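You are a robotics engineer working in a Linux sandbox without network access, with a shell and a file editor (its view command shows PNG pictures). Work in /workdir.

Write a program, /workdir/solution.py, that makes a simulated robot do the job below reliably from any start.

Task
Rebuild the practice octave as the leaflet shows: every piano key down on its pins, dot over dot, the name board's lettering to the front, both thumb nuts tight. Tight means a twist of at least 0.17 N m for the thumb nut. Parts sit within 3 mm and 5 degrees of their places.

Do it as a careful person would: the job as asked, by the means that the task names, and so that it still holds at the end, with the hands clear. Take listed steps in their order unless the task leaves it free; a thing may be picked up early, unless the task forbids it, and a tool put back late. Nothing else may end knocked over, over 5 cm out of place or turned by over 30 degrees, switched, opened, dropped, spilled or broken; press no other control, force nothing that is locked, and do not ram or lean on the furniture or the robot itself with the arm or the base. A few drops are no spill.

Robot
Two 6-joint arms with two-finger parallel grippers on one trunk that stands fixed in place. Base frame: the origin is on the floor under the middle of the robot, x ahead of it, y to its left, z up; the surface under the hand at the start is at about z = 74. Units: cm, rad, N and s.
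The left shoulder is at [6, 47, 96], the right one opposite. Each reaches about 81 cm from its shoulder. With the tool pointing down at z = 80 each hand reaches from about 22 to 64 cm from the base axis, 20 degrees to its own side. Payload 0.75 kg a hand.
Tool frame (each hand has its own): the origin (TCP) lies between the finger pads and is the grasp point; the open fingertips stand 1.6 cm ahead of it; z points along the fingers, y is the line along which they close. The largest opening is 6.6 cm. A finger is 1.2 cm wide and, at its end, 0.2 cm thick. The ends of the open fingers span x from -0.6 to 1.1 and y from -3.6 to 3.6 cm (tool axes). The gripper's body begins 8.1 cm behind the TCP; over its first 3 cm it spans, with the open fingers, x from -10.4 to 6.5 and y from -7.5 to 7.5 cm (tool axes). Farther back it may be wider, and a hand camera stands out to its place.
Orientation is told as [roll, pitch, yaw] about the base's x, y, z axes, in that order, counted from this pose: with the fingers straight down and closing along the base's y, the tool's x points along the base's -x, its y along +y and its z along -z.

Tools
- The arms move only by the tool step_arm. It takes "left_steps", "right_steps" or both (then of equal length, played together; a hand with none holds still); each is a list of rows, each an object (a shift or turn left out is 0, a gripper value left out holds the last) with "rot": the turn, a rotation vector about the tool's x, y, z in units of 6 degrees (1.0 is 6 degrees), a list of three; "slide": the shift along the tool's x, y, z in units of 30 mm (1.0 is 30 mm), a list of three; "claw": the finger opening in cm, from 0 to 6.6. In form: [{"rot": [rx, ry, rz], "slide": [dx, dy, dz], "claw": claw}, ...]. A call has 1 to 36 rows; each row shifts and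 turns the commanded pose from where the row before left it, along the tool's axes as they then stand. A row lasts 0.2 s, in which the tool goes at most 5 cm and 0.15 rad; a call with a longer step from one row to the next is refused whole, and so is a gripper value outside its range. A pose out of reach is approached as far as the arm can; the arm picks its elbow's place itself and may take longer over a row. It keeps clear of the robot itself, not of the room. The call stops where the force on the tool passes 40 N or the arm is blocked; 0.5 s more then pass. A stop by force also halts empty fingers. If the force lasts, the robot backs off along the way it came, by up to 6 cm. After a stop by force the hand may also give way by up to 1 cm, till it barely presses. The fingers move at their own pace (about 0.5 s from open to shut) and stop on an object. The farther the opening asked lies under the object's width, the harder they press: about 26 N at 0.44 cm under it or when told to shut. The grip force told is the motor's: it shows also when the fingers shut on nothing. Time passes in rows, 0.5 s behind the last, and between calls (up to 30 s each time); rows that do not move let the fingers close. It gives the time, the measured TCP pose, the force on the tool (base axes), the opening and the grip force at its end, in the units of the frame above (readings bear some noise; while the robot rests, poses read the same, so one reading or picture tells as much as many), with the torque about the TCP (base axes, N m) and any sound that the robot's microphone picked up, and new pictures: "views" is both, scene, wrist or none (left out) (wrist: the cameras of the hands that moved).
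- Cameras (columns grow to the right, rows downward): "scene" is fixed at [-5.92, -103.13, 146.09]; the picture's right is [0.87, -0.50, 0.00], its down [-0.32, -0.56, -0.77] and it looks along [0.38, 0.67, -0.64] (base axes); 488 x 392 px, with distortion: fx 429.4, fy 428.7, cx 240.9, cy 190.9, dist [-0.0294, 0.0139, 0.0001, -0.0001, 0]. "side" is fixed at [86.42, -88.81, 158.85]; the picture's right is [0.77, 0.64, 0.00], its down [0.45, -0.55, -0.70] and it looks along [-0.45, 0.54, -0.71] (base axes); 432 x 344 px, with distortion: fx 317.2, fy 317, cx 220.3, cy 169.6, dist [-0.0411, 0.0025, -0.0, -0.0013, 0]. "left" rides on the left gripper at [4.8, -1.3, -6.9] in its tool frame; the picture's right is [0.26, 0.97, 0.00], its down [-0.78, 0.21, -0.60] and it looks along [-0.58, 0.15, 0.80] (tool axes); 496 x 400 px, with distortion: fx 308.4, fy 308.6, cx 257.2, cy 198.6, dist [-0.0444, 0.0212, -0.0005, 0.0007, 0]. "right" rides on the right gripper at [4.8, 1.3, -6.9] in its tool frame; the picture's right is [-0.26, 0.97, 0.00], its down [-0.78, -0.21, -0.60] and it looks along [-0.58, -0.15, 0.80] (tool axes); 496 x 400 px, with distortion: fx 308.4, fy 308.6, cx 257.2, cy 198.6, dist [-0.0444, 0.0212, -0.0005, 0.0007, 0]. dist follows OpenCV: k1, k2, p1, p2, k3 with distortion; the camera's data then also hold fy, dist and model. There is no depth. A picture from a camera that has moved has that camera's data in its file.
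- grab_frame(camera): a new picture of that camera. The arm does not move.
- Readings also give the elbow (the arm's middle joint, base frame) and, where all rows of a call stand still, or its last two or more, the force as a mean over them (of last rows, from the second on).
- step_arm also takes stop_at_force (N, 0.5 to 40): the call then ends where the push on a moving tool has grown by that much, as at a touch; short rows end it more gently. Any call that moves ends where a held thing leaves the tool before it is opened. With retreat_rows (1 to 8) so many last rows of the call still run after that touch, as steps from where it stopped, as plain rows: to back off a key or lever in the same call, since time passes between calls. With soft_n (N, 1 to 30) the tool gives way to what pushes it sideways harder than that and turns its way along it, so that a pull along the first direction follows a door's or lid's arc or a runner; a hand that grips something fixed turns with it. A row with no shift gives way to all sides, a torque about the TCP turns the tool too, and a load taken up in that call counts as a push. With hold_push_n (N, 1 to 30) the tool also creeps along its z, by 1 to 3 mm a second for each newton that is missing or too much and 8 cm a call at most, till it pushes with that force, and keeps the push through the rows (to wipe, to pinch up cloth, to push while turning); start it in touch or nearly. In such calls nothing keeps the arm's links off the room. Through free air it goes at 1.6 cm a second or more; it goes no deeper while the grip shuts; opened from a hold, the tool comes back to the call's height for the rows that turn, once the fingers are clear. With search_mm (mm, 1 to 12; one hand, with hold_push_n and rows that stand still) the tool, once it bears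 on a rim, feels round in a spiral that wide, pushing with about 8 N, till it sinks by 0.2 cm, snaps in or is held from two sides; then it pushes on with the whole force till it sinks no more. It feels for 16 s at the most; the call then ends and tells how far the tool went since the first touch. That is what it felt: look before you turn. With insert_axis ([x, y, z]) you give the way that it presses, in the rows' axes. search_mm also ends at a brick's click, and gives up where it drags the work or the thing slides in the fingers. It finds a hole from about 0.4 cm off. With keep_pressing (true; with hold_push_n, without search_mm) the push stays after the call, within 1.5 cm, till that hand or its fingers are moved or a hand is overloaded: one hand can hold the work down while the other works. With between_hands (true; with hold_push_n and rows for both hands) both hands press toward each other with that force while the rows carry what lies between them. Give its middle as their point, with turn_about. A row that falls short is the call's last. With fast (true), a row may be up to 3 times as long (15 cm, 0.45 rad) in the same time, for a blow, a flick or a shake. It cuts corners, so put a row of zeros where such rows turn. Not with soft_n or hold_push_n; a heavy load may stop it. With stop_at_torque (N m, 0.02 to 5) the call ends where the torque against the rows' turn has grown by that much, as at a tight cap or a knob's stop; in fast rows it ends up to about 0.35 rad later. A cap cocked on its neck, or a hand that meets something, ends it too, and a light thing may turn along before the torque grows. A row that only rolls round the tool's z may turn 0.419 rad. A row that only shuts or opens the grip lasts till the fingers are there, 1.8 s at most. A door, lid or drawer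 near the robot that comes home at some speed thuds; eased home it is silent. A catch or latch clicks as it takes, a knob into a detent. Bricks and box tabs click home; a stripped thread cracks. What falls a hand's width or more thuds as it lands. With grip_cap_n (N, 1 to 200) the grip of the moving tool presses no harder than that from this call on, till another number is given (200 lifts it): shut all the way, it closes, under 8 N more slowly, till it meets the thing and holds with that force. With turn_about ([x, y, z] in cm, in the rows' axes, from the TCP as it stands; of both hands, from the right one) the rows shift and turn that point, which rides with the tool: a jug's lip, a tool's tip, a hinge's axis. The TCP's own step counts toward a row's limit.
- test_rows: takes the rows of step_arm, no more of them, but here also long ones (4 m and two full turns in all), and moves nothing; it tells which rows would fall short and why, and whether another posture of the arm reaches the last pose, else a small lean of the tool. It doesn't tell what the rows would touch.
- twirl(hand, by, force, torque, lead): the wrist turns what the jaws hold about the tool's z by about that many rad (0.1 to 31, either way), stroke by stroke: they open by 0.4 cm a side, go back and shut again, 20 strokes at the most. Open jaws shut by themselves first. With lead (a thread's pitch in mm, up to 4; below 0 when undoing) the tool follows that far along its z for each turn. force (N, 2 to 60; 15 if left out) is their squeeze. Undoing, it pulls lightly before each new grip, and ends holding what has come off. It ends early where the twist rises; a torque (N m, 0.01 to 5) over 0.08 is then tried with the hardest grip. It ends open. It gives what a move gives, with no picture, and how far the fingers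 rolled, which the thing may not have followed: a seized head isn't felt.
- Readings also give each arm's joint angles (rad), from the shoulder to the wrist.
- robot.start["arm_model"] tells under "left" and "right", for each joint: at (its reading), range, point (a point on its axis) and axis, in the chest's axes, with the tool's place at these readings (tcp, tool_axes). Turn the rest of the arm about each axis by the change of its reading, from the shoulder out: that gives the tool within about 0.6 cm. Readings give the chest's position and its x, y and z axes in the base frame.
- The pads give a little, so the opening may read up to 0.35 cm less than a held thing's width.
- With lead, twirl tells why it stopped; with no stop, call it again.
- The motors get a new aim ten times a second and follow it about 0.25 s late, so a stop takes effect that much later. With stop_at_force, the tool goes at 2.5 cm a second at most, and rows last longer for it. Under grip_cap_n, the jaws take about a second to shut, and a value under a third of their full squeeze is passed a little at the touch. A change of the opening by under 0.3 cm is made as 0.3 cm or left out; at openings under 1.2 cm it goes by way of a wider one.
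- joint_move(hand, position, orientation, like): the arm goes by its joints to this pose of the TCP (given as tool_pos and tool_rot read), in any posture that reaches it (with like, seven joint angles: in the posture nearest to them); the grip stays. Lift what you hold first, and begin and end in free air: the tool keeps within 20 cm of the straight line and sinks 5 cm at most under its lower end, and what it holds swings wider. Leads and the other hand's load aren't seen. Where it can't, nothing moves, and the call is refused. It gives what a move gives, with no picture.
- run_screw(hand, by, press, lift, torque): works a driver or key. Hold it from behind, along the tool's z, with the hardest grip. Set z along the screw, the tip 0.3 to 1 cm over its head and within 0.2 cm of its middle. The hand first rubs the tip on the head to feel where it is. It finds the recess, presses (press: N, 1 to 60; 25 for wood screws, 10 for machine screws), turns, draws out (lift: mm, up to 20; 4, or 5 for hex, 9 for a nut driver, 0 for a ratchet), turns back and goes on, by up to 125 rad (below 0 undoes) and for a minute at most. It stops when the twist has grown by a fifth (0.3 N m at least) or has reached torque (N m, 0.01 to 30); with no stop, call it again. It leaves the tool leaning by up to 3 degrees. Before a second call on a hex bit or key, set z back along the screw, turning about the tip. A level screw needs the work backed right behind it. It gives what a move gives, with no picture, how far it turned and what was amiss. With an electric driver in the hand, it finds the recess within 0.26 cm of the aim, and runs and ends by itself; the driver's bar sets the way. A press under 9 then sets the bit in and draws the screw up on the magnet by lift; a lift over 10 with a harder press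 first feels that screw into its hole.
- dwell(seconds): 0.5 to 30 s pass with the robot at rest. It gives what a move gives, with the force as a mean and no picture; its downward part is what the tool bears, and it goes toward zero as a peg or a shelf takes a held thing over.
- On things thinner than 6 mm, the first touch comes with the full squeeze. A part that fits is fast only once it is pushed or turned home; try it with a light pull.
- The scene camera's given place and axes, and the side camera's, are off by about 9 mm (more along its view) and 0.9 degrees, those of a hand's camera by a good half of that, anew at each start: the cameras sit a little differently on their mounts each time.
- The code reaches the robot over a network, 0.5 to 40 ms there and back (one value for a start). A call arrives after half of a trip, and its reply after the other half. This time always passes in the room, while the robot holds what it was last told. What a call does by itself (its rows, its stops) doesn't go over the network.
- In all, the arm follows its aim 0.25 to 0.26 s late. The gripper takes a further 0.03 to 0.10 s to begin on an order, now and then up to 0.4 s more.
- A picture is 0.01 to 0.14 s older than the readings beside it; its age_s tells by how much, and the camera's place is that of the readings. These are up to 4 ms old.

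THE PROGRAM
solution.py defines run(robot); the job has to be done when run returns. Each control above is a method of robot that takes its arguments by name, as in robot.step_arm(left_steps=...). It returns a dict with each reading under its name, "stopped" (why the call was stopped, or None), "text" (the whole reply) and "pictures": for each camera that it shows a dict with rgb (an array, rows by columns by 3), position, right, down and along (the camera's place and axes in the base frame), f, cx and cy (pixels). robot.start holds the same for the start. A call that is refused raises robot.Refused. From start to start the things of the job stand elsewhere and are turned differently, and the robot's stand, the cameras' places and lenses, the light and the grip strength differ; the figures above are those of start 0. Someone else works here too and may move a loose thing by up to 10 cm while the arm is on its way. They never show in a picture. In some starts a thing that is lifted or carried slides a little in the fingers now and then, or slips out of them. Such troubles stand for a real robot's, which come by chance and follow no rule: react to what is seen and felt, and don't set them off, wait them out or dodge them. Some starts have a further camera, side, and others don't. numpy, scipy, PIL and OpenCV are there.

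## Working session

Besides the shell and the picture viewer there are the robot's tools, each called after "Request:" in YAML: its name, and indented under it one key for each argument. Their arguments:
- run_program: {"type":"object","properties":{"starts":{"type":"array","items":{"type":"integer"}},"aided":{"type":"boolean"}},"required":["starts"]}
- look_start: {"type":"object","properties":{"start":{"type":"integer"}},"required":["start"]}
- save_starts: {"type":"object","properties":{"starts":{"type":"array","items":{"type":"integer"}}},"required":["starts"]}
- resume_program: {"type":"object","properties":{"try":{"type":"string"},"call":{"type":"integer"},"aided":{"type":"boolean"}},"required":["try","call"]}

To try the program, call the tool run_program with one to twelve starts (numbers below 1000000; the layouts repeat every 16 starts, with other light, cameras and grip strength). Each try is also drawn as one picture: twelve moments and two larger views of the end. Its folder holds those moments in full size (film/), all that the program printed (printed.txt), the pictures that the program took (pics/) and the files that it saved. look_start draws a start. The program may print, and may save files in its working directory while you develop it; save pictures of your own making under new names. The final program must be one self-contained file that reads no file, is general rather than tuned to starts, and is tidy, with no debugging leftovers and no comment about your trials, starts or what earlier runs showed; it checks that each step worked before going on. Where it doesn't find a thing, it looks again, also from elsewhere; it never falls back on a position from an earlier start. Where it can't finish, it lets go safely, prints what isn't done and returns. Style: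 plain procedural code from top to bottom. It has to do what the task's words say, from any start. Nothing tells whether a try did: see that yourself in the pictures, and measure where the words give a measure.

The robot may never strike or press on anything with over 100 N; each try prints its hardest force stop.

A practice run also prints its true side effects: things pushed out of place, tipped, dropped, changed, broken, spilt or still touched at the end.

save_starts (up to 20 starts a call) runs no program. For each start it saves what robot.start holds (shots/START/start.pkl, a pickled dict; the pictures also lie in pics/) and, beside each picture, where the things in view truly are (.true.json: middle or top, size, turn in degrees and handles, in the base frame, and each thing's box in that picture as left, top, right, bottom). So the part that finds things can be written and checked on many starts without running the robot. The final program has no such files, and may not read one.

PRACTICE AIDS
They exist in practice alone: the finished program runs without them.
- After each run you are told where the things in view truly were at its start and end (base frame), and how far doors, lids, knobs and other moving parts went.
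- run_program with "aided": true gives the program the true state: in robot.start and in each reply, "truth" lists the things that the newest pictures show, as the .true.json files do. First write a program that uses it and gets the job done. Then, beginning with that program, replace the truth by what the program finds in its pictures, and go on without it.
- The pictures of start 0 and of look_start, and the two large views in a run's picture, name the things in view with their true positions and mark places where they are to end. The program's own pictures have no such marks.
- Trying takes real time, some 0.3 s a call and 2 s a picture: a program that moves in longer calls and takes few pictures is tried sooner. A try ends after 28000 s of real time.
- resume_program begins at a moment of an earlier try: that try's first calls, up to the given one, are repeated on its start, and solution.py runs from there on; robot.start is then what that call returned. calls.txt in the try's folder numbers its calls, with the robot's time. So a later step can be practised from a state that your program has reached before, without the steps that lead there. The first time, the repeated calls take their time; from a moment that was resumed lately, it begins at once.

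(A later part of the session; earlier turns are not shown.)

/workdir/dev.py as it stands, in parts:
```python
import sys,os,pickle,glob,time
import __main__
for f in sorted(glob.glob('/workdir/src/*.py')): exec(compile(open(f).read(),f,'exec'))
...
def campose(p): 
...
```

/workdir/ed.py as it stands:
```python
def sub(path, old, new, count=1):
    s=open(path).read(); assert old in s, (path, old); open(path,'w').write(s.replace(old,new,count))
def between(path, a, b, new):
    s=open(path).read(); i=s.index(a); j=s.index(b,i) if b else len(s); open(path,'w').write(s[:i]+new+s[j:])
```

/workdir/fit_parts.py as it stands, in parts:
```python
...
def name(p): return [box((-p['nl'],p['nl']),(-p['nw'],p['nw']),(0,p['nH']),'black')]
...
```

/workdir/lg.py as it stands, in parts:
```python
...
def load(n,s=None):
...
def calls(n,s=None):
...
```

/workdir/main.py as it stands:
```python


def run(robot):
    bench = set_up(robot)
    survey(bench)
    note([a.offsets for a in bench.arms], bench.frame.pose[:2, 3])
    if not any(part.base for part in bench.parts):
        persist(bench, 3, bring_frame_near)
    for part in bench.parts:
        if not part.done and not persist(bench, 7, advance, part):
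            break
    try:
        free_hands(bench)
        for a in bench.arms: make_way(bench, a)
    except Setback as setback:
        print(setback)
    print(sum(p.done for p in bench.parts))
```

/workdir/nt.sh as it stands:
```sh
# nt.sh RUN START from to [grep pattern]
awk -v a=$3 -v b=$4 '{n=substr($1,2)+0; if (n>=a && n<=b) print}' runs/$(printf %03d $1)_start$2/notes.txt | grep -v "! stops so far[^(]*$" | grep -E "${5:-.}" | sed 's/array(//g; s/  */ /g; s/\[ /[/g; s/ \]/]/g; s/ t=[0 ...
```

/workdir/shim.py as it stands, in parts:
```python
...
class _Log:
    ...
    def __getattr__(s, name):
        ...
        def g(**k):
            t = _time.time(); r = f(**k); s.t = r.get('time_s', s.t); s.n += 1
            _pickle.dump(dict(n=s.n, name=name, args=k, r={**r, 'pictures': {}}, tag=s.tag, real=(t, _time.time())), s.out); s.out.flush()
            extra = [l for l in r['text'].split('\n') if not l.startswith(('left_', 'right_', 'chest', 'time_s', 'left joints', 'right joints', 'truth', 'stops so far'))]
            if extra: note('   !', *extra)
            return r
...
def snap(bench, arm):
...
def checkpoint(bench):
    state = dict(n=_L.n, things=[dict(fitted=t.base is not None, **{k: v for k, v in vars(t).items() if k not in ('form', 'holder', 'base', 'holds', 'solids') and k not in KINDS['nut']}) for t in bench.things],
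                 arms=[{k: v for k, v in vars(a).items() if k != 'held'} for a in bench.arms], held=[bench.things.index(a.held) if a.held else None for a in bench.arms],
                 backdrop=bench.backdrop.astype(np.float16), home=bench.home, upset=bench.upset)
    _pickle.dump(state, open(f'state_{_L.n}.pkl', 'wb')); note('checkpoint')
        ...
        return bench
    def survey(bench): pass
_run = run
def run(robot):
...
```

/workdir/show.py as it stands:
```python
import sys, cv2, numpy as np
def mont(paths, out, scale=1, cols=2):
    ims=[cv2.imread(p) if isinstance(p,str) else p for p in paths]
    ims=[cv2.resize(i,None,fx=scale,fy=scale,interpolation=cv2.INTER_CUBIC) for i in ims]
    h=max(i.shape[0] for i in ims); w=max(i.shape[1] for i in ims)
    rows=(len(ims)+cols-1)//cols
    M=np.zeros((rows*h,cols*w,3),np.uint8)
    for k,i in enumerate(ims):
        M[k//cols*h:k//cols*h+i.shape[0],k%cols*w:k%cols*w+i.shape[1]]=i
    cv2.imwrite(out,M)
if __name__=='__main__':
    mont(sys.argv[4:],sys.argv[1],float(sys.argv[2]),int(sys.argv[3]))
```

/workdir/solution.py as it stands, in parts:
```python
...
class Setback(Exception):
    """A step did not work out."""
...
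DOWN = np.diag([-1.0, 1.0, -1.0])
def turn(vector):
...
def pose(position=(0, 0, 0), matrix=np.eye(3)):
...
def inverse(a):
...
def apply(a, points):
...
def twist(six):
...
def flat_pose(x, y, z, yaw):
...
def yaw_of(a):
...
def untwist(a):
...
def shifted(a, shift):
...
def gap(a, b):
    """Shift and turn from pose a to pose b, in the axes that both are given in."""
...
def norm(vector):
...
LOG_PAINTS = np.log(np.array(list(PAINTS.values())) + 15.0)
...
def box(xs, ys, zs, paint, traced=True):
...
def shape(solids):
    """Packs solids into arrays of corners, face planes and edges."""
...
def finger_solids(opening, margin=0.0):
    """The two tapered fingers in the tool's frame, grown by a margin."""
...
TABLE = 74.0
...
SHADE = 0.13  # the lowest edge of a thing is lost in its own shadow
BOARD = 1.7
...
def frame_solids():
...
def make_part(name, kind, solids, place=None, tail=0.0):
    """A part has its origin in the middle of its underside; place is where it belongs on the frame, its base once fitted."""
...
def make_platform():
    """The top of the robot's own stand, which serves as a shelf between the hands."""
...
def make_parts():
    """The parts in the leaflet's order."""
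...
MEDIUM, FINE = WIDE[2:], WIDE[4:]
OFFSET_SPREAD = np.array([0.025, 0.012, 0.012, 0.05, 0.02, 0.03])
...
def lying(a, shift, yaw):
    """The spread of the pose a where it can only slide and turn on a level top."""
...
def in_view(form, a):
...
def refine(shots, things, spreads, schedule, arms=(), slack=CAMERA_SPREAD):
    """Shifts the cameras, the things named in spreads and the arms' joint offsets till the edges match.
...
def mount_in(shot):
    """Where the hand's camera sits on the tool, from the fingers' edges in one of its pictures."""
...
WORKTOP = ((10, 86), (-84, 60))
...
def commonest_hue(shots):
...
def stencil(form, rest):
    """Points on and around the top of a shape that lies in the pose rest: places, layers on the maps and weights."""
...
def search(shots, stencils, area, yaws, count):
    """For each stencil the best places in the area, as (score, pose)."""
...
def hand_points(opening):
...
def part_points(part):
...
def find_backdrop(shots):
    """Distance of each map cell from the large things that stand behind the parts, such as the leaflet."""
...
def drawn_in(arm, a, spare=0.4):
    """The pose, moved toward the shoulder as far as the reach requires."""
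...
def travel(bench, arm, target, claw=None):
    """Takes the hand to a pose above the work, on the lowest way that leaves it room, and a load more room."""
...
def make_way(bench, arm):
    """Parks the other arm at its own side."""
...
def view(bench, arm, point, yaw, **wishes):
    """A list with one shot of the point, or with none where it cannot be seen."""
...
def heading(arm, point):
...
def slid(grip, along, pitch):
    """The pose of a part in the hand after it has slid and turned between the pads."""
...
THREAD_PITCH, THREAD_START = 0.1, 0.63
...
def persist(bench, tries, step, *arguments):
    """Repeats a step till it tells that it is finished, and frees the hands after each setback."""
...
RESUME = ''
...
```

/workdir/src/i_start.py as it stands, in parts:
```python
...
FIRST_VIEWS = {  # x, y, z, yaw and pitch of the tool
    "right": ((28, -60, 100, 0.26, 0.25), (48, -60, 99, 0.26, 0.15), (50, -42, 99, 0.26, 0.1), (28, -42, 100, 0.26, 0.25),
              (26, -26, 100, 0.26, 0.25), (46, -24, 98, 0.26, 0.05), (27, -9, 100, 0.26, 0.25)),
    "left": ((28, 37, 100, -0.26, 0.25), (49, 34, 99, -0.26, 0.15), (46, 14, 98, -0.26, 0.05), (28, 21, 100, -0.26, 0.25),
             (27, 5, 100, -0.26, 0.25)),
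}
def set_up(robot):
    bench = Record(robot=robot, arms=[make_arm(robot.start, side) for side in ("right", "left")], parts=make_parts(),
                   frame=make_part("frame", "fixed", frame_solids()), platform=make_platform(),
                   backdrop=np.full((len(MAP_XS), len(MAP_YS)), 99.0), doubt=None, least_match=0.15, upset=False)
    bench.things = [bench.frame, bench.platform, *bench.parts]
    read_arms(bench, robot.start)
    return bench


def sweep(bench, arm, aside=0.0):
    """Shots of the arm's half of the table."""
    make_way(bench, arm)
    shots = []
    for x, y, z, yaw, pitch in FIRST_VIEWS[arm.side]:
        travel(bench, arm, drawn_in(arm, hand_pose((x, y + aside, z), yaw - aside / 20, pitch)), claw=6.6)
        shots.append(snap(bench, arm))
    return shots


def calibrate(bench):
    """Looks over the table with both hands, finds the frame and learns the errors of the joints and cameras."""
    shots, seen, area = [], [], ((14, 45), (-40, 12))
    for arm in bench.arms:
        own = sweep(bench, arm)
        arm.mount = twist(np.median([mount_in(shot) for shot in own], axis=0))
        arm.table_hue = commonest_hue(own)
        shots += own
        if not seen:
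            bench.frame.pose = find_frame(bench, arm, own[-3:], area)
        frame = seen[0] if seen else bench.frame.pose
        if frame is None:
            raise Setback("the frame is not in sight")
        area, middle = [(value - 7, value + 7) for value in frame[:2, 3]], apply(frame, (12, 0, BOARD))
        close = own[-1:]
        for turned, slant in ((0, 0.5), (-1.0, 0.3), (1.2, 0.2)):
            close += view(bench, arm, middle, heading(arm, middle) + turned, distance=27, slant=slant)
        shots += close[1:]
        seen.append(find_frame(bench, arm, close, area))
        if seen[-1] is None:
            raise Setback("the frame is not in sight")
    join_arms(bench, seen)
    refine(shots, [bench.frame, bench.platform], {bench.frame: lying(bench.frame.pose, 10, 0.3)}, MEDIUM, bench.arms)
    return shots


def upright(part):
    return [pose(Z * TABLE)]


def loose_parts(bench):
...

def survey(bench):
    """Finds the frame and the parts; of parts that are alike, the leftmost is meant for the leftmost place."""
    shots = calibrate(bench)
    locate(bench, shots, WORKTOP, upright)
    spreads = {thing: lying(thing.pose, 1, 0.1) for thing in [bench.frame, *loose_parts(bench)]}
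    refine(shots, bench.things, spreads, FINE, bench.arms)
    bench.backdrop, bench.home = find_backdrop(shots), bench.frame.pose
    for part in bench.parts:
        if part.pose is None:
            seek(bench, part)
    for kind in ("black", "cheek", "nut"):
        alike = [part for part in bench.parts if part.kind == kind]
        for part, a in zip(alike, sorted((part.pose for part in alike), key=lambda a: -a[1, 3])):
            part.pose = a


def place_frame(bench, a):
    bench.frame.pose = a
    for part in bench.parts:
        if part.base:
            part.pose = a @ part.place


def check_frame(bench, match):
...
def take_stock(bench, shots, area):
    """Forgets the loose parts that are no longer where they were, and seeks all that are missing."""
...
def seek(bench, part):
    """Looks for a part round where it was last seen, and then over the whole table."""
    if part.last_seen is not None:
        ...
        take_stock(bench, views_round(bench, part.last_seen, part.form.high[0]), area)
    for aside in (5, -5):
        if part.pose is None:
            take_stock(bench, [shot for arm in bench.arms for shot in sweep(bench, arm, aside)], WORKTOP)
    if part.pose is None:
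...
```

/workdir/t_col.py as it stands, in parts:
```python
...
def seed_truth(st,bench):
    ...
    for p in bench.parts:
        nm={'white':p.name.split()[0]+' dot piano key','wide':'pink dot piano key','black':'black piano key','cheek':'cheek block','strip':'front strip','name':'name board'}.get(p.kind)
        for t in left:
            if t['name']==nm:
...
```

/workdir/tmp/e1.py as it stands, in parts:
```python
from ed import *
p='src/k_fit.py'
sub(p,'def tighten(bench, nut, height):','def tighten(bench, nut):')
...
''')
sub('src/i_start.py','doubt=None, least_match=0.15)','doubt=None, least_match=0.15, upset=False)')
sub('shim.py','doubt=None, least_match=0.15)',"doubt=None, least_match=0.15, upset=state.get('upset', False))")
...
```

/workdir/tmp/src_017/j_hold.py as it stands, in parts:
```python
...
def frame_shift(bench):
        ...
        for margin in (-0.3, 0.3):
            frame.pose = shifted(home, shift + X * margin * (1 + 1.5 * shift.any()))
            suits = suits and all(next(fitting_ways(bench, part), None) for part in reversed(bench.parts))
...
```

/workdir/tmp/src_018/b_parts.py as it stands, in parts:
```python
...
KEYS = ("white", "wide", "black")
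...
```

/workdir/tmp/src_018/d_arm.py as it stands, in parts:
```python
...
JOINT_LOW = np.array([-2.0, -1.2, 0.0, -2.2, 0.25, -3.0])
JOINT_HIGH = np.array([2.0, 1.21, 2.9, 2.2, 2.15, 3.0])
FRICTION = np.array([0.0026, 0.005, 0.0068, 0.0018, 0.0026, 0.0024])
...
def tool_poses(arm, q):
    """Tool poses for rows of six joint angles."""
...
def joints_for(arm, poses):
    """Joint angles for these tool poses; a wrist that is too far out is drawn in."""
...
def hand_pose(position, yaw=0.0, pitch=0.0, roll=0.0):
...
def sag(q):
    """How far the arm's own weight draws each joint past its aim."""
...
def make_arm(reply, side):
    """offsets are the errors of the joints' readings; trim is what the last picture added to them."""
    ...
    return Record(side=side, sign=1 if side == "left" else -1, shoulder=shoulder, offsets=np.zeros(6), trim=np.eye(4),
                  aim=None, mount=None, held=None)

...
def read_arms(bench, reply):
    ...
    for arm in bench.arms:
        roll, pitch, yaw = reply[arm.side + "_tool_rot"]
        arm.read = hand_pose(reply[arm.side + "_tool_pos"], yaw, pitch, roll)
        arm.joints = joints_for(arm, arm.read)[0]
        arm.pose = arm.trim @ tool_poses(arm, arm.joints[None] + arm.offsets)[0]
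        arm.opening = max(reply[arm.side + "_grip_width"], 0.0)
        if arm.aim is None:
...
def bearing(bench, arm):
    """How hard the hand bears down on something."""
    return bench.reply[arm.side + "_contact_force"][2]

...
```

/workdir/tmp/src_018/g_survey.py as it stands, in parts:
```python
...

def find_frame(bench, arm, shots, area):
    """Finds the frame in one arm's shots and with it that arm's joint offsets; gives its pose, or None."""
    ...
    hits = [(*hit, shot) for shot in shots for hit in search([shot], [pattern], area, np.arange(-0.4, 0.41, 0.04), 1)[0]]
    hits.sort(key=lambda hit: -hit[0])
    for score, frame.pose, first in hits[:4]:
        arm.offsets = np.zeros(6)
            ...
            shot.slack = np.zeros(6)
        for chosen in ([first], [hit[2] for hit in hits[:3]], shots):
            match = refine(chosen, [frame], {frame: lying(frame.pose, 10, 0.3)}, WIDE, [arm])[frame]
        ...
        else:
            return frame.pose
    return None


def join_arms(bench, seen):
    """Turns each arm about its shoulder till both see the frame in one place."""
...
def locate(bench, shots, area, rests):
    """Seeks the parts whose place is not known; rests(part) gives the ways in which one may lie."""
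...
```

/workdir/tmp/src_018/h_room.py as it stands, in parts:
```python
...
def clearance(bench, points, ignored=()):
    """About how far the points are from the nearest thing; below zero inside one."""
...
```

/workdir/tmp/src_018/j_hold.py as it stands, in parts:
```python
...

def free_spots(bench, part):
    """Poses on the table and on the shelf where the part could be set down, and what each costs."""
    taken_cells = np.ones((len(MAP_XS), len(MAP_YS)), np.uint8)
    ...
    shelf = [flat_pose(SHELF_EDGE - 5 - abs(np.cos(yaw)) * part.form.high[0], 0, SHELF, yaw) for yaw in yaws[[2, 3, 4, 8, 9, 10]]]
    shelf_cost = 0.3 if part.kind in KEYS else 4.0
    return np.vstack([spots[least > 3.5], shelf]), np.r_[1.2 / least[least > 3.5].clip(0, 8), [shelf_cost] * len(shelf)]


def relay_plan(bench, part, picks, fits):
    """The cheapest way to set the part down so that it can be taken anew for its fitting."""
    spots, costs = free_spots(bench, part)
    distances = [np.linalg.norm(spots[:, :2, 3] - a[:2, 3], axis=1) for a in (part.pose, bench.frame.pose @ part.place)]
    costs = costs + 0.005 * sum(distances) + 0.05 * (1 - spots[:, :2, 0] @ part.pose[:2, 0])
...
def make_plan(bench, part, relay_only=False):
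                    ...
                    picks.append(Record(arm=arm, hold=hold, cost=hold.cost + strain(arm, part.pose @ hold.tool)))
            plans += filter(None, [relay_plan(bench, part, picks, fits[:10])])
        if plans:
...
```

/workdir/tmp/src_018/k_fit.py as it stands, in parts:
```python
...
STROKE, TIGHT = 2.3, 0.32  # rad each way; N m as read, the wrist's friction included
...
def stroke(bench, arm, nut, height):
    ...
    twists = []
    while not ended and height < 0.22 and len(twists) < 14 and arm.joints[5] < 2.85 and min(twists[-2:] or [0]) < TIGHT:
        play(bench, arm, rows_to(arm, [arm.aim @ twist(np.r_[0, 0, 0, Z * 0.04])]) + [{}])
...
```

```bash
cd /workdir; cat > mock.py <<'EOF'
# mock.py LAYOUT SEED "events" [file] : my own rough stand-in for the robot (kinematic; only falls are simulated), to catch slips in the code. Output in runs/900_start<SEED>
# events: dict(fitted=N parts already on the frame, drop={grasp no: calls later}, slide={grasp no: (calls later, along, pitch)}, put={part no: pose}, fall={part no: pose})
import sys, os, runpy, mujoco
from dev import *
from lg import calls
layout, seed = int(sys.argv[1]), int(sys.argv[2]); EV = eval(sys.argv[3]) if len(sys.argv) > 3 else {}
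rng = np.random.default_rng(seed)
def render(bodies, pic, up):
    H, W = 400, 496; f = pic['f']
    u, v = (np.arange(W) - pic['cx']) / f, (np.arange(H) - pic['cy']) / pic['fy']
    depth = np.full((H, W), 999., np.float32); img = np.zeros((H, W, 3), np.float32) + (150, 160, 130)
    for form, a in bodies:
        C = apply(a, form.corners); P = form.planes @ inverse(a)
        for c, p, paint in zip(C, P, form.paint):
            if c[:, 2].max() < 0.1: continue
            if c[:, 2].min() < 0.1: i0, i1, j0, j1 = 0, H, 0, W
            else:
                o = c[:, :2] / c[:, 2:]; j0, j1 = np.searchsorted(u, (o[:, 0].min(), o[:, 0].max())); i0, i1 = np.searchsorted(v, (o[:, 1].min(), o[:, 1].max()))
            if i0 >= i1 or j0 >= j1: continue
            p = np.unique(p, axis=0).astype(np.float32)
            s = p[:, 0, None, None] * u[None, None, j0:j1].astype(np.float32) + p[:, 1, None, None] * v[None, i0:i1, None].astype(np.float32) + p[:, 2, None, None]
            d = -p[:, 3, None, None] / np.where(np.abs(s) < 1e-9, 1e-9, s)
            e = np.where(s < 0, d, -np.inf); en = e.max(0)
            hit = (en > 0) & (en < np.where(s >= 0, d, np.inf).min(0)) & (en < depth[i0:i1, j0:j1])
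            if not hit.any(): continue
            L = LOG_PAINTS[paint]; col = np.exp(L - (0.29 * (1 - np.clip(p[:, :3] @ up, 0, 1)) * (L.mean() - 3.3))[:, None]) - 15
            depth[i0:i1, j0:j1][hit] = en[hit]; img[i0:i1, j0:j1][hit] = col[e[:, hit].argmax(0)]
    return np.clip(cv2.GaussianBlur(img, (0, 0), 0.8) + rng.normal(0, 2, img.shape), 0, 255).astype(np.uint8)
def fall(part, others, velocity=np.zeros(6)):
    assets, k = [], [0]
    def geoms(t, a):
        out = ''
        for s in t.solids:
            if np.ptp(s.points[:, 2]) < 0.1: continue
            pts = s.points.copy()
            if t.kind != 'fixed': pts[:, 2] = np.where(np.abs(pts[:, 2] - SHADE) < 1e-6, 0, pts[:, 2])
            k[0] += 1; assets.append(f'<mesh name="m{k[0]}" vertex="{" ".join(map(str, (apply(a, pts) / 100).ravel()))}"/>'); out += f'<geom type="mesh" mesh="m{k[0]}" density="600" friction=".5 .003 .0001"/>'
        return out
    world = ''.join(geoms(t, t.pose) for t in others if norm(t.pose[:2, 3] - part.pose[:2, 3]) < 50 or t.kind == 'fixed')
    q = Rotation.from_matrix(part.pose[:3, :3]).as_quat()[[3, 0, 1, 2]]
    body = f'<body pos="{" ".join(map(str, part.pose[:3, 3] / 100))}" quat="{" ".join(map(str, q))}"><freejoint/>{geoms(part, np.eye(4))}</body>'
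    m = mujoco.MjModel.from_xml_string(f'<mujoco><option timestep=".0005"/><default><geom solref=".003 1"/></default><asset>{"".join(assets)}</asset><worldbody><geom type="plane" size="3 3 1" pos="0 0 .74" friction=".5 .003 .0001"/>{world}{body}</worldbody></mujoco>')
    d = mujoco.MjData(m); d.qvel[:] = velocity
    mujoco.mj_step(m, d, 4000)
    part.pose = pose(d.qpos[:3] * 100, Rotation.from_quat(d.qpos[3:][[1, 2, 3, 0]]).as_matrix())
def inside(t, pts):
    own = apply(inverse(t.pose), pts); P = t.form.planes
    return (P[..., :3] @ own.T + P[..., 3:]).max(1).min(0)
class Mock:
    class Refused(Exception): pass
    def __init__(s):
        s.start = calls(18, 33)[0]; s.t = 0; s.n = 0; s.grasps = 0; s.due = None
        old = pickle.load(open(f'/workdir/tmp/loc{layout}.pkl', 'rb'))[1]
        s.parts = make_parts(); s.frame = make_part('frame', 'fixed', frame_solids()); s.frame.pose = old.frame.pose; s.platform = make_platform()
        for n, (p, o) in enumerate(zip(s.parts, old.parts)):
            a = o.pose if o.pose is not None else o.last_seen; p.pose = flat_pose(*a[:2, 3], TABLE, yaw_of(a)); p.h = None
            if p.kind == 'name': p.form = shape(p.solids + [box((x, x + .15), (.5, .515), (1.6, 2.3), 'brass') for x in np.arange(-4, 4, .45)])
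            if n < EV.get('fitted', 0): p.pose, p.base = s.frame.pose @ p.place, s.frame
        s.things = [s.frame, s.platform, *s.parts]
        for n, a in EV.get('put', {}).items(): s.parts[n].pose = a
        s.scenery = [(shape([box((0, 90), (-95, 70), (70, 74), 'table'), box((80, 81), (-35, 5), (74, 104), 'white')]), np.eye(4))]
        s.arms = {}
        for side in ('left', 'right'):
            a = make_arm(s.start, side); r = s.start[side + '_tool_rot']; a.read = hand_pose(s.start[side + '_tool_pos'], r[2], r[1], r[0]); a.q = joints_for(a, a.read)[0]
            a.aim = tool_poses(a, a.q - sag(a.q[None]))[0]; a.off = rng.normal(0, 1, 6) * OFFSET_SPREAD * .8; a.opening = 6.6; a.force = np.zeros(3); a.moment = np.zeros(3); a.pic = s.start['pictures'][side]
            a.told = inverse(a.read) @ campose(a.pic); a.mount = a.told @ twist(rng.normal(0, 1, 6) * np.repeat([.25, .006], 3)); a.pose = tool_poses(a, a.q[None] + a.off)[0]; s.arms[side] = a
        s.warned = set()
    def say(s, *a): print(f'   <mock {s.n}>', *a, flush=True)
    def truth(s): return [dict(name=p.name, pose=p.pose) for p in s.parts]
    def reply(s, stopped=None, shoot=()):
        r = {'stopped': stopped, 'text': stopped or 'time_s', 'time_s': s.t, 'pictures': {}, 'truth': s.truth()}
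        for side, a in s.arms.items():
            read = tool_poses(a, a.q[None])[0]
            r.update({side + '_tool_pos': read[:3, 3].round(2), side + '_tool_rot': Rotation.from_matrix(read[:3, :3] @ DOWN).as_euler('xyz').round(3), side + '_grip_width': a.opening, side + '_contact_force': a.force, side + '_moment': a.moment})
            if side in shoot:
                told, cam = read @ a.told, a.pose @ a.mount; pic = dict(a.pic, position=told[:3, 3], right=told[:3, 0], down=told[:3, 1], along=told[:3, 2], dist=np.zeros(5))
                bodies = [(t.form, t.pose) for t in s.things if in_view(t.form, inverse(cam) @ t.pose)] + s.scenery + [(shape(finger_solids(b.opening)), b.pose) for b in s.arms.values()]
                pic['rgb'] = render([(f, inverse(cam) @ b) for f, b in bodies], pic, cam[2, :3]); r['pictures'][side] = pic
        return r
    def seat(s, p):
        for q in s.parts:
            if q.kind == p.kind and (q.name == p.name):
                for yaw in (0, np.pi)[:1 + (p.kind in ('strip', 'rail', 'name'))]:
                    place = q.place @ flat_pose(0, 0, 0, yaw); e = gap(s.frame.pose @ place, p.pose)
                    if norm(e[:2]) < .3 and e[2] < p.entry - .4 and (p.kind == 'nut' and abs(p.pose[2, 2]) > .99 or norm(e[3:]) < .06): return place
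    def release(s, a, velocity=np.zeros(6)):
        p, a.held = a.held, None
        if p is s.frame: return
        place = s.seat(p)
        if place is not None:
            p.base, p.at = s.frame, place; p.h = (THREAD_START if p.h is None else p.h) if p.kind == 'nut' else None
            p.pose = s.frame.pose @ shifted(place, Z * (p.h or 0))
        else:
            before = p.pose; p.base = p.h = None; fall(p, [t for t in s.things if t is not p], velocity); e = gap(before, p.pose)
            if norm(e[:3]) > .5 or norm(e[3:]) > .1: s.say(p.name, 'fell', e, 'up', p.pose[2, :3])
    def claw(s, a, w):
        if a.held and w > a.opening + .1: s.release(a)
        if a.held: return
        if w < a.opening:
            ys = np.arange(-a.opening / 2, a.opening / 2, .02); pts = apply(a.pose, np.array([(x, y, z) for x, z in ((.3, 1.45), (0, 1.45), (.6, 1.45), (.3, 1.0)) for y in ys]))
            for t in [*s.parts, s.frame]:
                hit = (inside(t, pts) < 0).reshape(4, -1).any(0)
                if hit.any() and np.ptp(ys[hit]) > w:
                    grip = inverse(a.pose) @ t.pose
                    if t is not s.frame and not (t.kind == 'nut' and t.base):
                        normal = max((sg * grip[:3, k] for k in range(3) for sg in (1, -1)), key=lambda n: n[1])
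                        if t.kind == 'nut' and abs(grip[1, 2]) < .7: normal = Y - grip[:3, 2] * grip[1, 2]; normal /= norm(normal)
                        grip = pose(Z * 1.3, turn(np.cross(normal, Y))) @ pose(-Z * 1.3 - Y * ys[hit].mean()) @ grip; t.pose = a.pose @ grip
                        hit = (inside(t, pts) < 0).reshape(4, -1).any(0)
                    a.held, a.grip, a.opening = t, grip, np.ptp(ys[hit]) - .07; s.grasps += t is not s.frame
                    if s.grasps in EV.get('drop', {}): s.due = (s.n + EV['drop'][s.grasps], a, None)
                    if s.grasps in EV.get('slide', {}): s.due = (s.n + EV['slide'][s.grasps][0], a, EV['slide'][s.grasps][1:])
                    return
        a.opening = w
    def step_arm(s, left_steps=(), right_steps=(), views=None, stop_at_torque=None):
        s.n += 1; s.t += .7; side = 'left' if left_steps else 'right'; a = s.arms[side]; rows = left_steps or right_steps; stopped = None
        assert 0 < len(rows) <= 36
        for k, row in enumerate(rows):
            slide, rot = np.array(row.get('slide', (0, 0, 0))) * 3., np.array(row.get('rot', (0, 0, 0))) * np.radians(6)
            if norm(slide) > 5 or norm(rot) > .15 or not 0 <= row.get('claw', 1) <= 6.6: raise s.Refused('row too long')
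            s.t += .2; a.aim = a.aim @ twist(np.r_[slide, rot]); q = joints_for(a, a.aim)[0]; q += sag(q[None])[0]
            if (q < JOINT_LOW - .1).any() or (q > JOINT_HIGH + .14).any(): s.say('joint limit', side, q)
            band = FRICTION + .63 * np.abs(sag(q[None])[0]) * (np.arange(6) == 1); before = a.pose
            a.q = np.clip(a.q, q - band, q + band); a.pose = tool_poses(a, a.q[None] + a.off)[0]; p = a.held; a.moment = np.zeros(3)
            if p is s.frame:
                p.pose = shifted(p.pose, (a.pose - before)[:3, 3] * [1, 1, 0])
            elif p:
                p.pose = a.pose @ a.grip; place = s.seat(p) if p.kind == 'nut' else None
                if place is not None:
                    p.h = np.clip((THREAD_START if p.h is None else p.h) - untwist(inverse(before) @ a.pose)[5] * .1 / 2 / np.pi, 0, THREAD_START)
                    if p.h == 0:
                        a.moment = Z * .35
                        if stop_at_torque: stopped = 'torque'; a.aim = tool_poses(a, a.q[None])[0]; break
            if 'claw' in row: s.claw(a, row['claw'])
            if s.due and s.due[1] is a and a.held and s.n >= s.due[0] and k >= len(rows) // 2:
                if s.due[2] is None: s.say('DROP', a.held.name, a.held.pose[:3, 3]); s.release(a, np.r_[(a.pose - before)[:3, 3] / 20, rng.normal(0, EV.get('spin', 1), 3)]); a.opening = 0.
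                else: s.say('SLIDE', a.held.name); a.grip = slid(a.grip, *s.due[2]); a.held.pose = a.pose @ a.grip
                s.due = None
            pts = apply(a.pose, hand_points(a.opening)); load = a.held and a.held is not s.frame and apply(a.held.pose, part_points(a.held))
            for t in s.things:
                if t is not a.held and (s.n, t.name) not in s.warned and (t.kind == 'fixed' or norm(t.pose[:3, 3] - a.pose[:3, 3]) < 32):
                    d = inside(t, pts).min(); dl = inside(t, load).min() if a.held and a.held is not s.frame and s.seat(a.held) is None else 0
                    if min(d, dl) < -.2: s.warned.add((s.n, t.name)); s.say('hit', t.name, round(d, 2), round(dl, 2))
            if pts[:, 2].min() < TABLE - .15: s.say('hit table', pts[:, 2].min())
        return s.reply(stopped, [side] if views else [])
robot = Mock()
for n, a in EV.get('fall', {}).items():
    p = robot.parts[n]; p.pose = a; p.base = None; fall(p, [t for t in robot.things if t is not p], np.r_[0, 0, 0, rng.normal(0, EV.get('spin', 1), 3)]); robot.say(p.name, 'lies at', p.pose[:3, 3], 'up', p.pose[2, :3])
if __name__ == '__main__':
    out = f'/workdir/runs/900_start{seed}'; os.system(f'rm -rf {out}; mkdir -p {out}'); os.chdir(out); t = time.time()
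    G = runpy.run_path(sys.argv[4] if len(sys.argv) > 4 else '/workdir/solution.py'); G = G['run'].__globals__
    if EV.get('fitted'):
        make = G['make_parts']; cal = G['calibrate']
        def calibrate(bench):
            on = [p for p in robot.parts if p.base]; things = robot.things; robot.things = [t for t in things if t not in on]
            shots = cal(bench); robot.things = things
            for p in bench.parts[:EV['fitted']]: p.base, p.done, p.pose = bench.frame, True, bench.frame.pose @ p.place
            return shots
        G['calibrate'] = calibrate
    G['run'](robot)
    print('mock: placed', sum(p.base is not None for p in robot.parts), 'nuts', [p.h for p in robot.parts[-2:]], 'calls', robot.n, 'real', round(time.time() - t))
EOF
cat > tmp/e2.py <<'EOF'
from ed import *
p='src/g_survey.py'
between(p,'def find_frame(','    hits.sort(key=lambda hit: -hit[0])\n    for score, frame.pose','''def find_frame(bench, arm, shots):
    """Finds the frame in one arm's shots and with it that arm's joint offsets; where it is known about, it is sought there."""
    frame, pattern = bench.frame, stencil(bench.frame.form, pose(Z * TABLE))
    hits, area = [], FRAME_AREA
    if frame.pose is not None:
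        hits, area = [(1.0, frame.pose, shot) for shot in shots], [(value - 7, value + 7) for value in frame.pose[:2, 3]]
    hits += [(*hit, shot) for shot in shots for hit in search([shot], [pattern], area, np.arange(-0.4, 0.41, 0.04), 2)[0]]
''')
sub(p,'in hits[:4]:','in hits[:8]:')
sub(p,'''        for chosen in ([first], [hit[2] for hit in hits[:3]], shots):''','''        for chosen in ([first], shots):''')
sub(p,'''            return frame.pose
    return None
''','''            return frame.pose
    frame.pose = None
    raise Setback("the frame is not in sight")
''')
sub(p,'def find_frame(','FRAME_AREA = ((14, 45), (-44, 16))\n\n\ndef find_frame(')
p='src/i_start.py'
between(p,'def sweep(','def upright(','''def sweep(bench, arm):
    """Shots of the arm's half of the table, each time from a little elsewhere."""
    make_way(bench, arm)
    shots, aside = [], (0, 5, -5)[arm.sweeps % 3]
    arm.sweeps += 1
    for x, y, z, yaw, pitch in FIRST_VIEWS[arm.side]:
        travel(bench, arm, drawn_in(arm, hand_pose((x, y + aside, z), yaw - aside / 20, pitch)), claw=6.6)
        shots.append(snap(bench, arm))
    return shots


def calibrate(bench):
    """Looks over the table with both hands, finds the frame and learns the errors of the joints and cameras."""
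    shots, seen = [], []
    for arm in bench.arms:
        own = sweep(bench, arm)
        arm.mount = twist(np.median([mount_in(shot) for shot in own], axis=0))
        arm.table_hue = commonest_hue(own)
        if bench.frame.pose is None:
            find_frame(bench, arm, own[-3:])
        middle, close = apply(bench.frame.pose, (12, 0, BOARD)), []
        for turned, slant in ((0, 0.5), (-1.0, 0.3), (1.2, 0.2)):
            close += view(bench, arm, middle, heading(arm, middle) + turned, distance=24 + 3 * arm.sweeps, slant=slant)
        seen.append(find_frame(bench, arm, close + own[-1:]))
        shots += own + close
    join_arms(bench, seen)
    refine(shots, [bench.frame, bench.platform], {bench.frame: lying(bench.frame.pose, 10, 0.3)}, MEDIUM, bench.arms)
    return shots


''')
between(p,'def survey(','def place_frame(','''def survey(bench):
    """Finds the frame and the parts."""
    shots = calibrate(bench)
    locate(bench, shots, WORKTOP, upright)
    spreads = {thing: lying(thing.pose, 1, 0.1) for thing in [bench.frame, *loose_parts(bench)]}
    refine(shots, bench.things, spreads, FINE, bench.arms)
    bench.backdrop, bench.home = find_backdrop(shots), bench.frame.pose
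    return True


def complete_survey(bench):
    """Seeks what the first look round missed; of parts that are alike, the leftmost is then meant for the leftmost place."""
    for part in bench.parts:
        if part.pose is None:
            seek(bench, part)
    for kind in ("black", "cheek", "nut"):
        alike = [part for part in loose_parts(bench) if part.kind == kind]
        for part, a in zip(alike, sorted((part.pose for part in alike), key=lambda a: -a[1, 3])):
            part.pose = a
    return True


''')
sub(p,'''    for aside in (5, -5):
        if part.pose is None:
            take_stock(bench, [shot for arm in bench.arms for shot in sweep(bench, arm, aside)], WORKTOP)''','''    if part.pose is None:
        take_stock(bench, [shot for arm in bench.arms for shot in sweep(bench, arm)], WORKTOP)''')
sub('src/d_arm.py','aim=None, mount=None, held=None)','aim=None, mount=None, held=None, sweeps=0)')
sub('main.py','''    survey(bench)
''','''    if not RESUME:
        if not persist(bench, 3, survey): return
        persist(bench, 2, complete_survey)
''')
sub('shim.py',"home=bench.home,","home=getattr(bench, 'home', None),")
sub('shim.py',"    def survey(bench): pass\n","")
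EOF
PYTHONPATH=. python tmp/e2.py && ./build.sh main.py && python chk.py solution.py | grep -v _L; (OMP_NUM_THREADS=1 timeout 560 python mock.py 1 1 > tmp/m1.txt 2>&1 & OMP_NUM_THREADS=1 timeout 560 python mock.py 0 2 "dict(fitted=12)" > tmp/m2.txt 2>&1; wait); tail -n 20 tmp/m1.txt tmp/m2.txt | cut -c1-160
```

```text
unused ['_os', '_refine']
==> tmp/m1.txt <==
   <mock 487> hit green key -0.3 0
   <mock 488> hit green key -0.3 0
   <mock 490> hit green key -0.45 0
   <mock 490> hit teal key -0.24 0
   <mock 541> hit rail -0.4 0
   <mock 557> hit rail -0.4 0
   <mock 573> hit rail -0.4 0
   <mock 589> hit rail -0.4 0
   <mock 605> hit rail -0.4 0
   <mock 621> hit rail -0.4 0
   <mock 637> hit rail -0.4 0
17
mock: placed 17 nuts [None, None] calls 640 real 147

==> tmp/m2.txt <==
Setback: the hands cannot get at the front strip.
Setback: the hands cannot get at the front strip.
Setback: the hands cannot get at the front strip.
Setback: the hands cannot get at the front strip.
Setback: the hands cannot get at the front strip.
Setback: the hands cannot get at the front strip.
Setback: the hands cannot get at the front strip.
15
mock: placed 15 nuts [None, None] calls 105 real 31
```

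```bash
cd /workdir; cat tmp/m1.txt | head -12; W=150 ./nt.sh 900 1 528 545; W=150 ./nt.sh 900 2 100 110 | head -8; W=150 ./nt.sh 900 2 38 50 | head; python - <<'EOF'
from dev import *
old = pickle.load(open(f'/workdir/tmp/loc0.pkl', 'rb'))[1]
for p in old.parts[13:]: print(p.name, untwist(p.pose)[[0,1,5]])
EOF
```

```text
   <mock 487> hit green key -0.3 0
   <mock 488> hit green key -0.3 0
   <mock 490> hit green key -0.45 0
   <mock 490> hit teal key -0.24 0
   <mock 541> hit rail -0.4 0
   <mock 557> hit rail -0.4 0
   <mock 573> hit rail -0.4 0
   <mock 589> hit rail -0.4 0
   <mock 605> hit rail -0.4 0
   <mock 621> hit rail -0.4 0
   <mock 637> hit rail -0.4 0
17
[528] down [0.001 0.006 1.95 0.001 0.001 -0.] [0. 0. 0.]
[529] down [0.007 0.002 0.196 0.001 0.001 -0.] [0. 0. 0.]
[530] inspect 0.78 0.36 152.0 0.82 990.0 [0.001 -0.002 0.01 -0. 0.002 0.] [0.004 0.043 0.005 0.003 -0. -0.]
[531] helper 0.76 0.67 74.0 0.82 835.0 [0.001 0. 0.003 0.001 -0.001 -0.] [-0.012 0.006 0.009 0. 0. -0.001]
[531] threaded [0.013 -0.003 0.225 -0.001 0.001 -0.] [0. 0. 0.]
[536] checked 0.75 0.73 178.0 [-0.004 -0.002 0.001 -0. 0.001 -0.] [0.005 -0.003] [24.294 -16.331 74. -0. -0. 0.002] [0.005 -0.003 0.013 -0. 0. -0.]
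[536] checkpoint
[536] draw near rail right 0.7 5 [2.159] 0.46
[538] sight rail right 0.87 0.0 153.0 [0.014 0.002 0. -0. 0. -0.] [-0.002 -0.011 0.001 -0. 0. 0.]
[542] checkpoint
[103] checked 0.8 0.82 140.0 [-0. 0.015 -0.001 0.002 -0. 0.001] [-0.003 0.002] [21.749 -25.008 74. -0. -0. 0.002] [0.002 0.002 0.048 -0.001 -0.001 -0.
[103] checkpoint
[103] draw near front strip right 0.8 1 [-5.298] -0.15
[103] SETBACK the hands cannot get at the front strip
[103] checkpoint
[104] draw near front strip right 0.8 1 [-5.298] -0.15
[104] SETBACK the hands cannot get at the front strip
[104] checkpoint
[38] checkpoint
[38] [[-0.006, -0.007, 0.003, -0.004, 0.009, -0.015]), [0.004, -0.007, -0.001, -0.097, 0.027, 0.026])] [21.717 -24.995]
[38] checkpoint
[38] == black key right 0.0 0 0 False
[41] sight black key right 0.65 0.66 144.0 [0.011 0.003 -0. -0. 0. -0.002] [-0.012 0.033 -0.013 0. 0.001 0.001]
[43] sight black key right 0.76 0.77 191.0 [-0.013 0.008 -0. -0. 0. 0.002] [0.003 0.024 -0.027 -0. 0. 0.]
[45] gripped 1.15 [0.022 -0.019 0.002 -0. 0. -0.001]
[47] inspect 0.73 0.75 163.0 0.85 118.0 [-0.001 0.005 0.013 -0. 0. 0.] [-0.002 0.027 -0.029 0. 0.001 -0.001]
[49] inspect 0.68 0.69 162.0 0.85 721.0 [-0.109 0.02 0.249 -0.002 0.019 -0.001] [-0.001 0.007 -0.009 0. -0. -0.]
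cheek block [ 55.012 -34.509   1.824]
cheek block [ 62.123 -51.431  -1.731]
front strip [57.995 -2.315  1.609]
name board [54.653  3.341 -1.548]
rail [ 50.671 -55.87   -1.569]
thumb nut [ 56.679 -58.17   -0.075]
thumb nut [ 55.846 -49.378  -1.492]
```

```bash
cd /workdir; python - <<'EOF'
from ed import *
sub('mock.py',"""                    if min(d, dl) < -.2:""","""                    if d < -.05 and t.kind == 'rail' and not t.base and a.opening > 6: t.pose = shifted(t.pose, (a.pose - before)[:3, 3] * [1, 1, 0]); continue
                    if t.kind in KEYS and t.base and a.held and a.held.kind == 'strip' or t.kind in KEYS and t.base and s.parts[15].base and norm(a.pose[:3, 3] - s.parts[15].pose[:3, 3]) < 5: continue
                    if min(d, dl) < -.2:""")
sub('mock.py',"s.frame.pose = old.frame.pose;","s.frame.pose = shifted(old.frame.pose, EV.get('shift', (0, 0, 0)));")
EOF
cat > mk.sh <<'EOF'
# mk.sh "LAYOUT SEED events" ... : mock runs, two at a time
cd /workdir; for j in "$@"; do echo "$j"; done | xargs -P2 -I{} -d'\n' bash -c 'read l s e <<< "{}"; OMP_NUM_THREADS=1 timeout 1500 python mock.py $l $s "${e:-dict()}" $FILE > tmp/m$s.txt 2>&1'
for j in "$@"; do read l s e <<< "$j"; echo "== $l $s: $(grep -v '^[0-9]*$' tmp/m$s.txt | uniq | tail -n ${N:-8} | cut -c1-${W:-130})"; done
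EOF
bash mk.sh "1 1" "0 2" "13 3" "14 4"
```

```text
== 1 1: Setback: the thumb nut does not get tight.
mock: placed 19 nuts [np.float64(0.0), None] calls 1500 real 203
== 0 2: Setback: the green key is not in sight.
mock: placed 3 nuts [None, None] calls 460 real 111
== 13 3:    <mock 79> hit green key 1.02 -0.56
   <mock 81> red key fell [-37.229 -19.812  -8.173  -1.799   0.088   1.518] up [ 0. -1.  0.]
Setback: the red key is not where it was.
Setback: the red key is not in sight.
mock: placed 0 nuts [None, None] calls 266 real 60
== 14 4: Setback: the thumb nut does not get tight.
mock: placed 19 nuts [None, np.float64(0.0)] calls 1413 real 190
```

```bash
cd /workdir; grep -m3 -B3 -A3 "tight\|torque" runs/900_start1/notes.txt | cut -c1-150 | head -14; head -12 tmp/m2.txt; head -12 tmp/m3.txt;  W=150 ./nt.sh 900 3 49 82; W=150 ./nt.sh 900 2 100 330 "==|SETB|absent|found|set down"
```

```text
[650 t=1262] nut [-0.001  0.001  0.098 -0.    -0.    -0.   ] 0.83 0.85 135.0 0.83 [-0.012 -0.005  0.01   0.001  0.     0.002]
[653 t=1273] turned 2.31 [0. 0. 0.] [0. 0. 0.]
[656 t=1282] nut [-0.001  0.001  0.023 -0.    -0.001  0.   ] 0.84 0.87 135.0 0.83 [-0.014  0.009  0.001  0.001  0.001  0.001]
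[659 t=1287]    ! torque
[659 t=1287] turned -0.9 [0. 0. 0.] [0.   0.   0.35]
[660 t=1288] tight [np.float64(0.35)] 2.37
[663 t=1294] nut [-0.     0.003  0.007 -0.001 -0.    -0.   ] 0.84 0.86 142.0 0.83 [-0.009  0.005  0.006  0.001  0.     0.001]
[666 t=1297]    ! torque
[666 t=1297] turned -2.15 [0. 0. 0.] [0.   0.   0.35]
[667 t=1298] tight [np.float64(0.35)] 2.37
[670 t=1302] nut [-0.002  0.003  0.002 -0.    -0.    -0.   ] 0.83 0.85 136.0 0.83 [-0.013 -0.004  0.01   0.001  0.001  0.001]
Setback: the green key is not in sight.
Setback: the green key is not in sight.
Setback: the green key is not in sight.
Setback: the green key is not in sight.
Setback: the green key is not in sight.
Setback: the green key is not in sight.
Setback: the green key is not in sight.
Setback: the green key is not in sight.
Setback: the green key is not in sight.
3
mock: placed 3 nuts [None, None] calls 460 real 111
   <mock 79> hit green key 1.02 -0.56
   <mock 81> red key fell [-37.229 -19.812  -8.173  -1.799   0.088   1.518] up [ 0. -1.  0.]
Setback: the red key is not where it was.
Setback: the red key is not in sight.
Setback: the red key is not in sight.
Setback: the red key is not in sight.
Setback: the red key is not in sight.
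Setback: the red key is not in sight.
0
mock: placed 0 nuts [None, None] calls 266 real 60
[50] set down [0.003 0.001 0.002 -0. -0. 0.] 0.0
[52] frame shift [-3. 2. 0.] right 0
[58] gripped 0.81 [-0.008 0.008 -0.01 0. 0. -0.001]
[59] dragged [0.002 0.018 0.] [-3.002 1.982 -0.014 -0.001 -0. 0.] [0. 0. 0.]
[68] frame sought [np.float64(0.8706844043928831), np.float64(0.8706820899459676)] [-0.003 0.002 0. 0. -0. -0.]
[68] checkpoint
[68] checkpoint
[68] == red key right 1.7 0 0 True
[70] sight red key right 0.5 0.48 146.0 [0.003 -0.013 -0. -0. 0. -0.002] [0.007 0.016 -0.004 0.001 0. -0.]
[72] sight red key right 0.83 0.86 192.0 [-0.005 0.008 -0. -0. 0. -0.] [0.009 0.004 -0.002 0.001 0.001 -0.]
[74] gripped 1.17 [0.014 0.04 0.006 0.001 -0. 0.]
[76] inspect 0.8 0.84 130.0 0.0 0.0 [0.002 0.003 -0.007 -0. -0.001 0.] [0.011 -0.009 -0.006 -0. 0. -0.001]
[78] inspect 0.84 0.86 130.0 0.79 58.0 [0.001 -0. -0. -0. -0.001 0.] [-0.095 0.077 0.031 0.003 0.003 -0.]
[80] set down [0.005 -0.004 -0.001 -0. 0. 0.] 0.0
[82] checkpoint
[82] == red key left 0.0 0 0 False
[110] SETBACK the green key is not in sight
[126] == red key right 0.0 0 0 False
[148] == orange key left 1.48 0 0 True
[161] set down [-0.001 -0.004 -0.002 -0.001 0. -0.] 0.0
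[163] == orange key right 0.0 0 0 False
[186] == yellow key right 0.0 0 0 False
[243] SETBACK the green key is not in sight
[279] SETBACK the green key is not in sight
[315] SETBACK the green key is not in sight
```

```bash
cd /workdir; python - <<'EOF'
from dev import *
for l in range(16):
    old = pickle.load(open(f'/workdir/tmp/loc{l}.pkl', 'rb'))[1]
    bad=[p for p in old.parts if p.pose is None]
    if bad: print(l,[(p.name, None if p.last_seen is None else untwist(p.last_seen)[[0,1,5]]) for p in bad])
    if l==0: print([(p.name,untwist(p.pose)[[0,1,5]].round(1)) for p in old.parts[:8] if p.pose is not None])
EOF
python lk.py 900 2 "[14,16,42,44]" 0.8 4
```

```text
[('red key', array([ 34.5, -46.9,   0.1])), ('orange key', array([37.3,  6.6, -0. ])), ('yellow key', array([ 33. , -57.7,  -0. ])), ('green key', array([33.2, -7. ,  0. ])), ('teal key', array([33.6, 16.2, -0. ])), ('blue key', array([ 34.1, -71.6,   0.5])), ('purple key', array([33.1, -6. ,  0. ])), ('pink key', array([ 34.7, -51.9,  -0. ]))]Traceback (most recent call last):
  File "<stdin>", line 5, in <module>
AttributeError: 'Record' object has no attribute 'last_seen'
Traceback (most recent call last):
  File "/workdir/lk.py", line 19, in <module>
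    im=cv2.resize(bgr(shot.picture),None,fx=2,fy=2,interpolation=cv2.INTER_CUBIC) if len(sys.argv)>6 else shot_overlay(shot,things,2)
                                                                                                          ~~~~~~~~~~~~^^^^^^^^^^^^^^^
  File "/workdir/dev.py", line 21, in shot_overlay
    shown,bodies=bodies_in(shot,things)
                 ~~~~~~~~~^^^^^^^^^^^^^
  File "/workdir/src/e_fit.py", line 48, in bodies_in
    view = inverse(camera_pose(shot))
                   ~~~~~~~~~~~^^^^^^
  File "/workdir/src/e_fit.py", line 25, in camera_pose
    return tool_poses(shot.arm, shot.joints[None] + shot.arm.offsets)[0] @ shot.arm.mount @ twist(shot.slack)
           ~~~~~~~~~~~~~~~~~~~~~~~~~~~~~~~~~~~~~~~~~~~~~~~~~~~~~~~~~~~~~~^~~~~~~~~~~~~~~~
ValueError: matmul: Input operand 1 does not have enough dimensions (has 0, gufunc core with signature (n?,k),(k,m?)->(n?,m?) requires 1)
```

View /workdir/tmp/a.png

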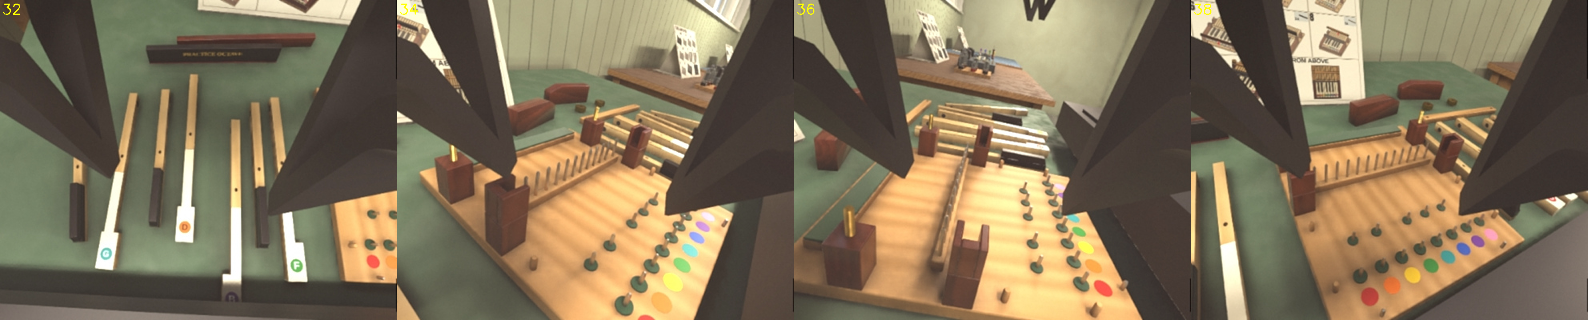

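```bash
cd /workdir; cat > tmp/e3.py <<'EOF'
from ed import *
import pickle, numpy as np
from dev import *
import dev
out={}
for l in range(16):
    s,old,shots = pickle.load(open(f'/workdir/tmp/loc{l}.pkl', 'rb'))
    T={o['name']:o for o in s['truth']} if isinstance(s,dict) and 'truth' in s else {}
    poses=[]
    for p in old.parts:
        t=T.get(p.name.replace(' key',' dot piano key'))
        if t and p.kind in ('white','wide'): a=flat_pose(*t['centre'][:2],TABLE,np.radians(t['yaw']+90))
        elif p.pose is None: print('missing',l,p.name); a=None
        else: a=flat_pose(*p.pose[:2,3],TABLE,yaw_of(p.pose))
        poses.append(a)
    out[l]=(old.frame.pose,poses)
pickle.dump(out,open('tmp/layouts.pkl','wb'))
sub('mock.py',"old = pickle.load(open(f'/workdir/tmp/loc{layout}.pkl', 'rb'))[1]","home, poses = pickle.load(open('/workdir/tmp/layouts.pkl', 'rb'))[layout]")
sub('mock.py',"shifted(old.frame.pose,","shifted(home,")
sub('mock.py',"zip(s.parts, old.parts)","zip(s.parts, poses)")
sub('mock.py',"a = o.pose if o.pose is not None else o.last_seen; p.pose = flat_pose(*a[:2, 3], TABLE, yaw_of(a)); p.h = None","p.pose = o; p.h = None")
p='src/k_fit.py'
sub(p,"and min(twists[-2:] or [0]) < TIGHT:","and sum(np.array(twists) >= TIGHT) < 2:")
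p='src/j_hold.py'
sub(p,'''    shelf_cost = 0.3 if part.kind in KEYS else 4.0
''','''    shelf = [a for a in shelf if clearance(bench, apply(a, part_points(part)), [part, bench.platform]) > 2 and passing]
    shelf_cost = 0.3 if part.kind in KEYS else 4.0
''')
sub(p,"return np.vstack([spots[least > 3.5], shelf]),","return np.array([*spots[least > 3.5], *shelf]),")
sub(p,'''def free_spots(bench, part):
    """Poses on the table and on the shelf where the part could be set down, and what each costs."""''','''def free_spots(bench, part, passing=True):
    """Poses where the part could be set down, and what each costs: on the table or, in passing, on the shelf."""''')
sub(p,"def relay_plan(bench, part, picks, fits):","def relay_plan(bench, part, picks, fits, passing):")
sub(p,"    spots, costs = free_spots(bench, part)\n    distances","    spots, costs = free_spots(bench, part, passing)\n    distances")
sub(p,"relay_plan(bench, part, picks, fits[:10])","relay_plan(bench, part, picks, fits[:10], not relay_only)")
EOF
PYTHONPATH=. python tmp/e3.py; ./build.sh main.py; bash mk.sh "0 2" "13 3" "12 5" "15 6"
```

```text
== 0 2: Setback: the green key is not in sight.
mock: placed 3 nuts [None, None] calls 460 real 113
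== 13 3:    <mock 79> hit green key 1.02 -0.56
   <mock 81> red key fell [-37.229 -19.812  -8.173  -1.799   0.088   1.518] up [ 0. -1.  0.]
Setback: the red key is not where it was.
Setback: the red key is not in sight.
mock: placed 0 nuts [None, None] calls 266 real 57
== 12 5: Traceback (most recent call last):
  File "/workdir/mock.py", line 148, in <module>
    robot = Mock()
  File "/workdir/mock.py", line 56, in __init__
    a = o.pose if o.pose is not None else o.last_seen; p.pose = flat_pose(*a[:2, 3], TABLE, yaw_of(a)); p.h = None
                                          ^^^^^^^^^^^
AttributeError: 'Record' object has no attribute 'last_seen'
== 15 6: Setback: the thumb nut does not get tight.
mock: placed 19 nuts [np.float64(0.0), None] calls 1453 real 206Traceback (most recent call last):
  File "/workdir/tmp/e3.py", line 3, in <module>
    from dev import *
  File "/workdir/dev.py", line 3, in <module>
    for f in sorted(glob.glob('/workdir/src/*.py')): exec(compile(open(f).read(),f,'exec'))
                                                     ~~~~^^^^^^^^^^^^^^^^^^^^^^^^^^^^^^^^^^
  File "/workdir/src/a_geo.py", line 4, in <module>
    import cv2
ModuleNotFoundError: No module named 'cv2'
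```

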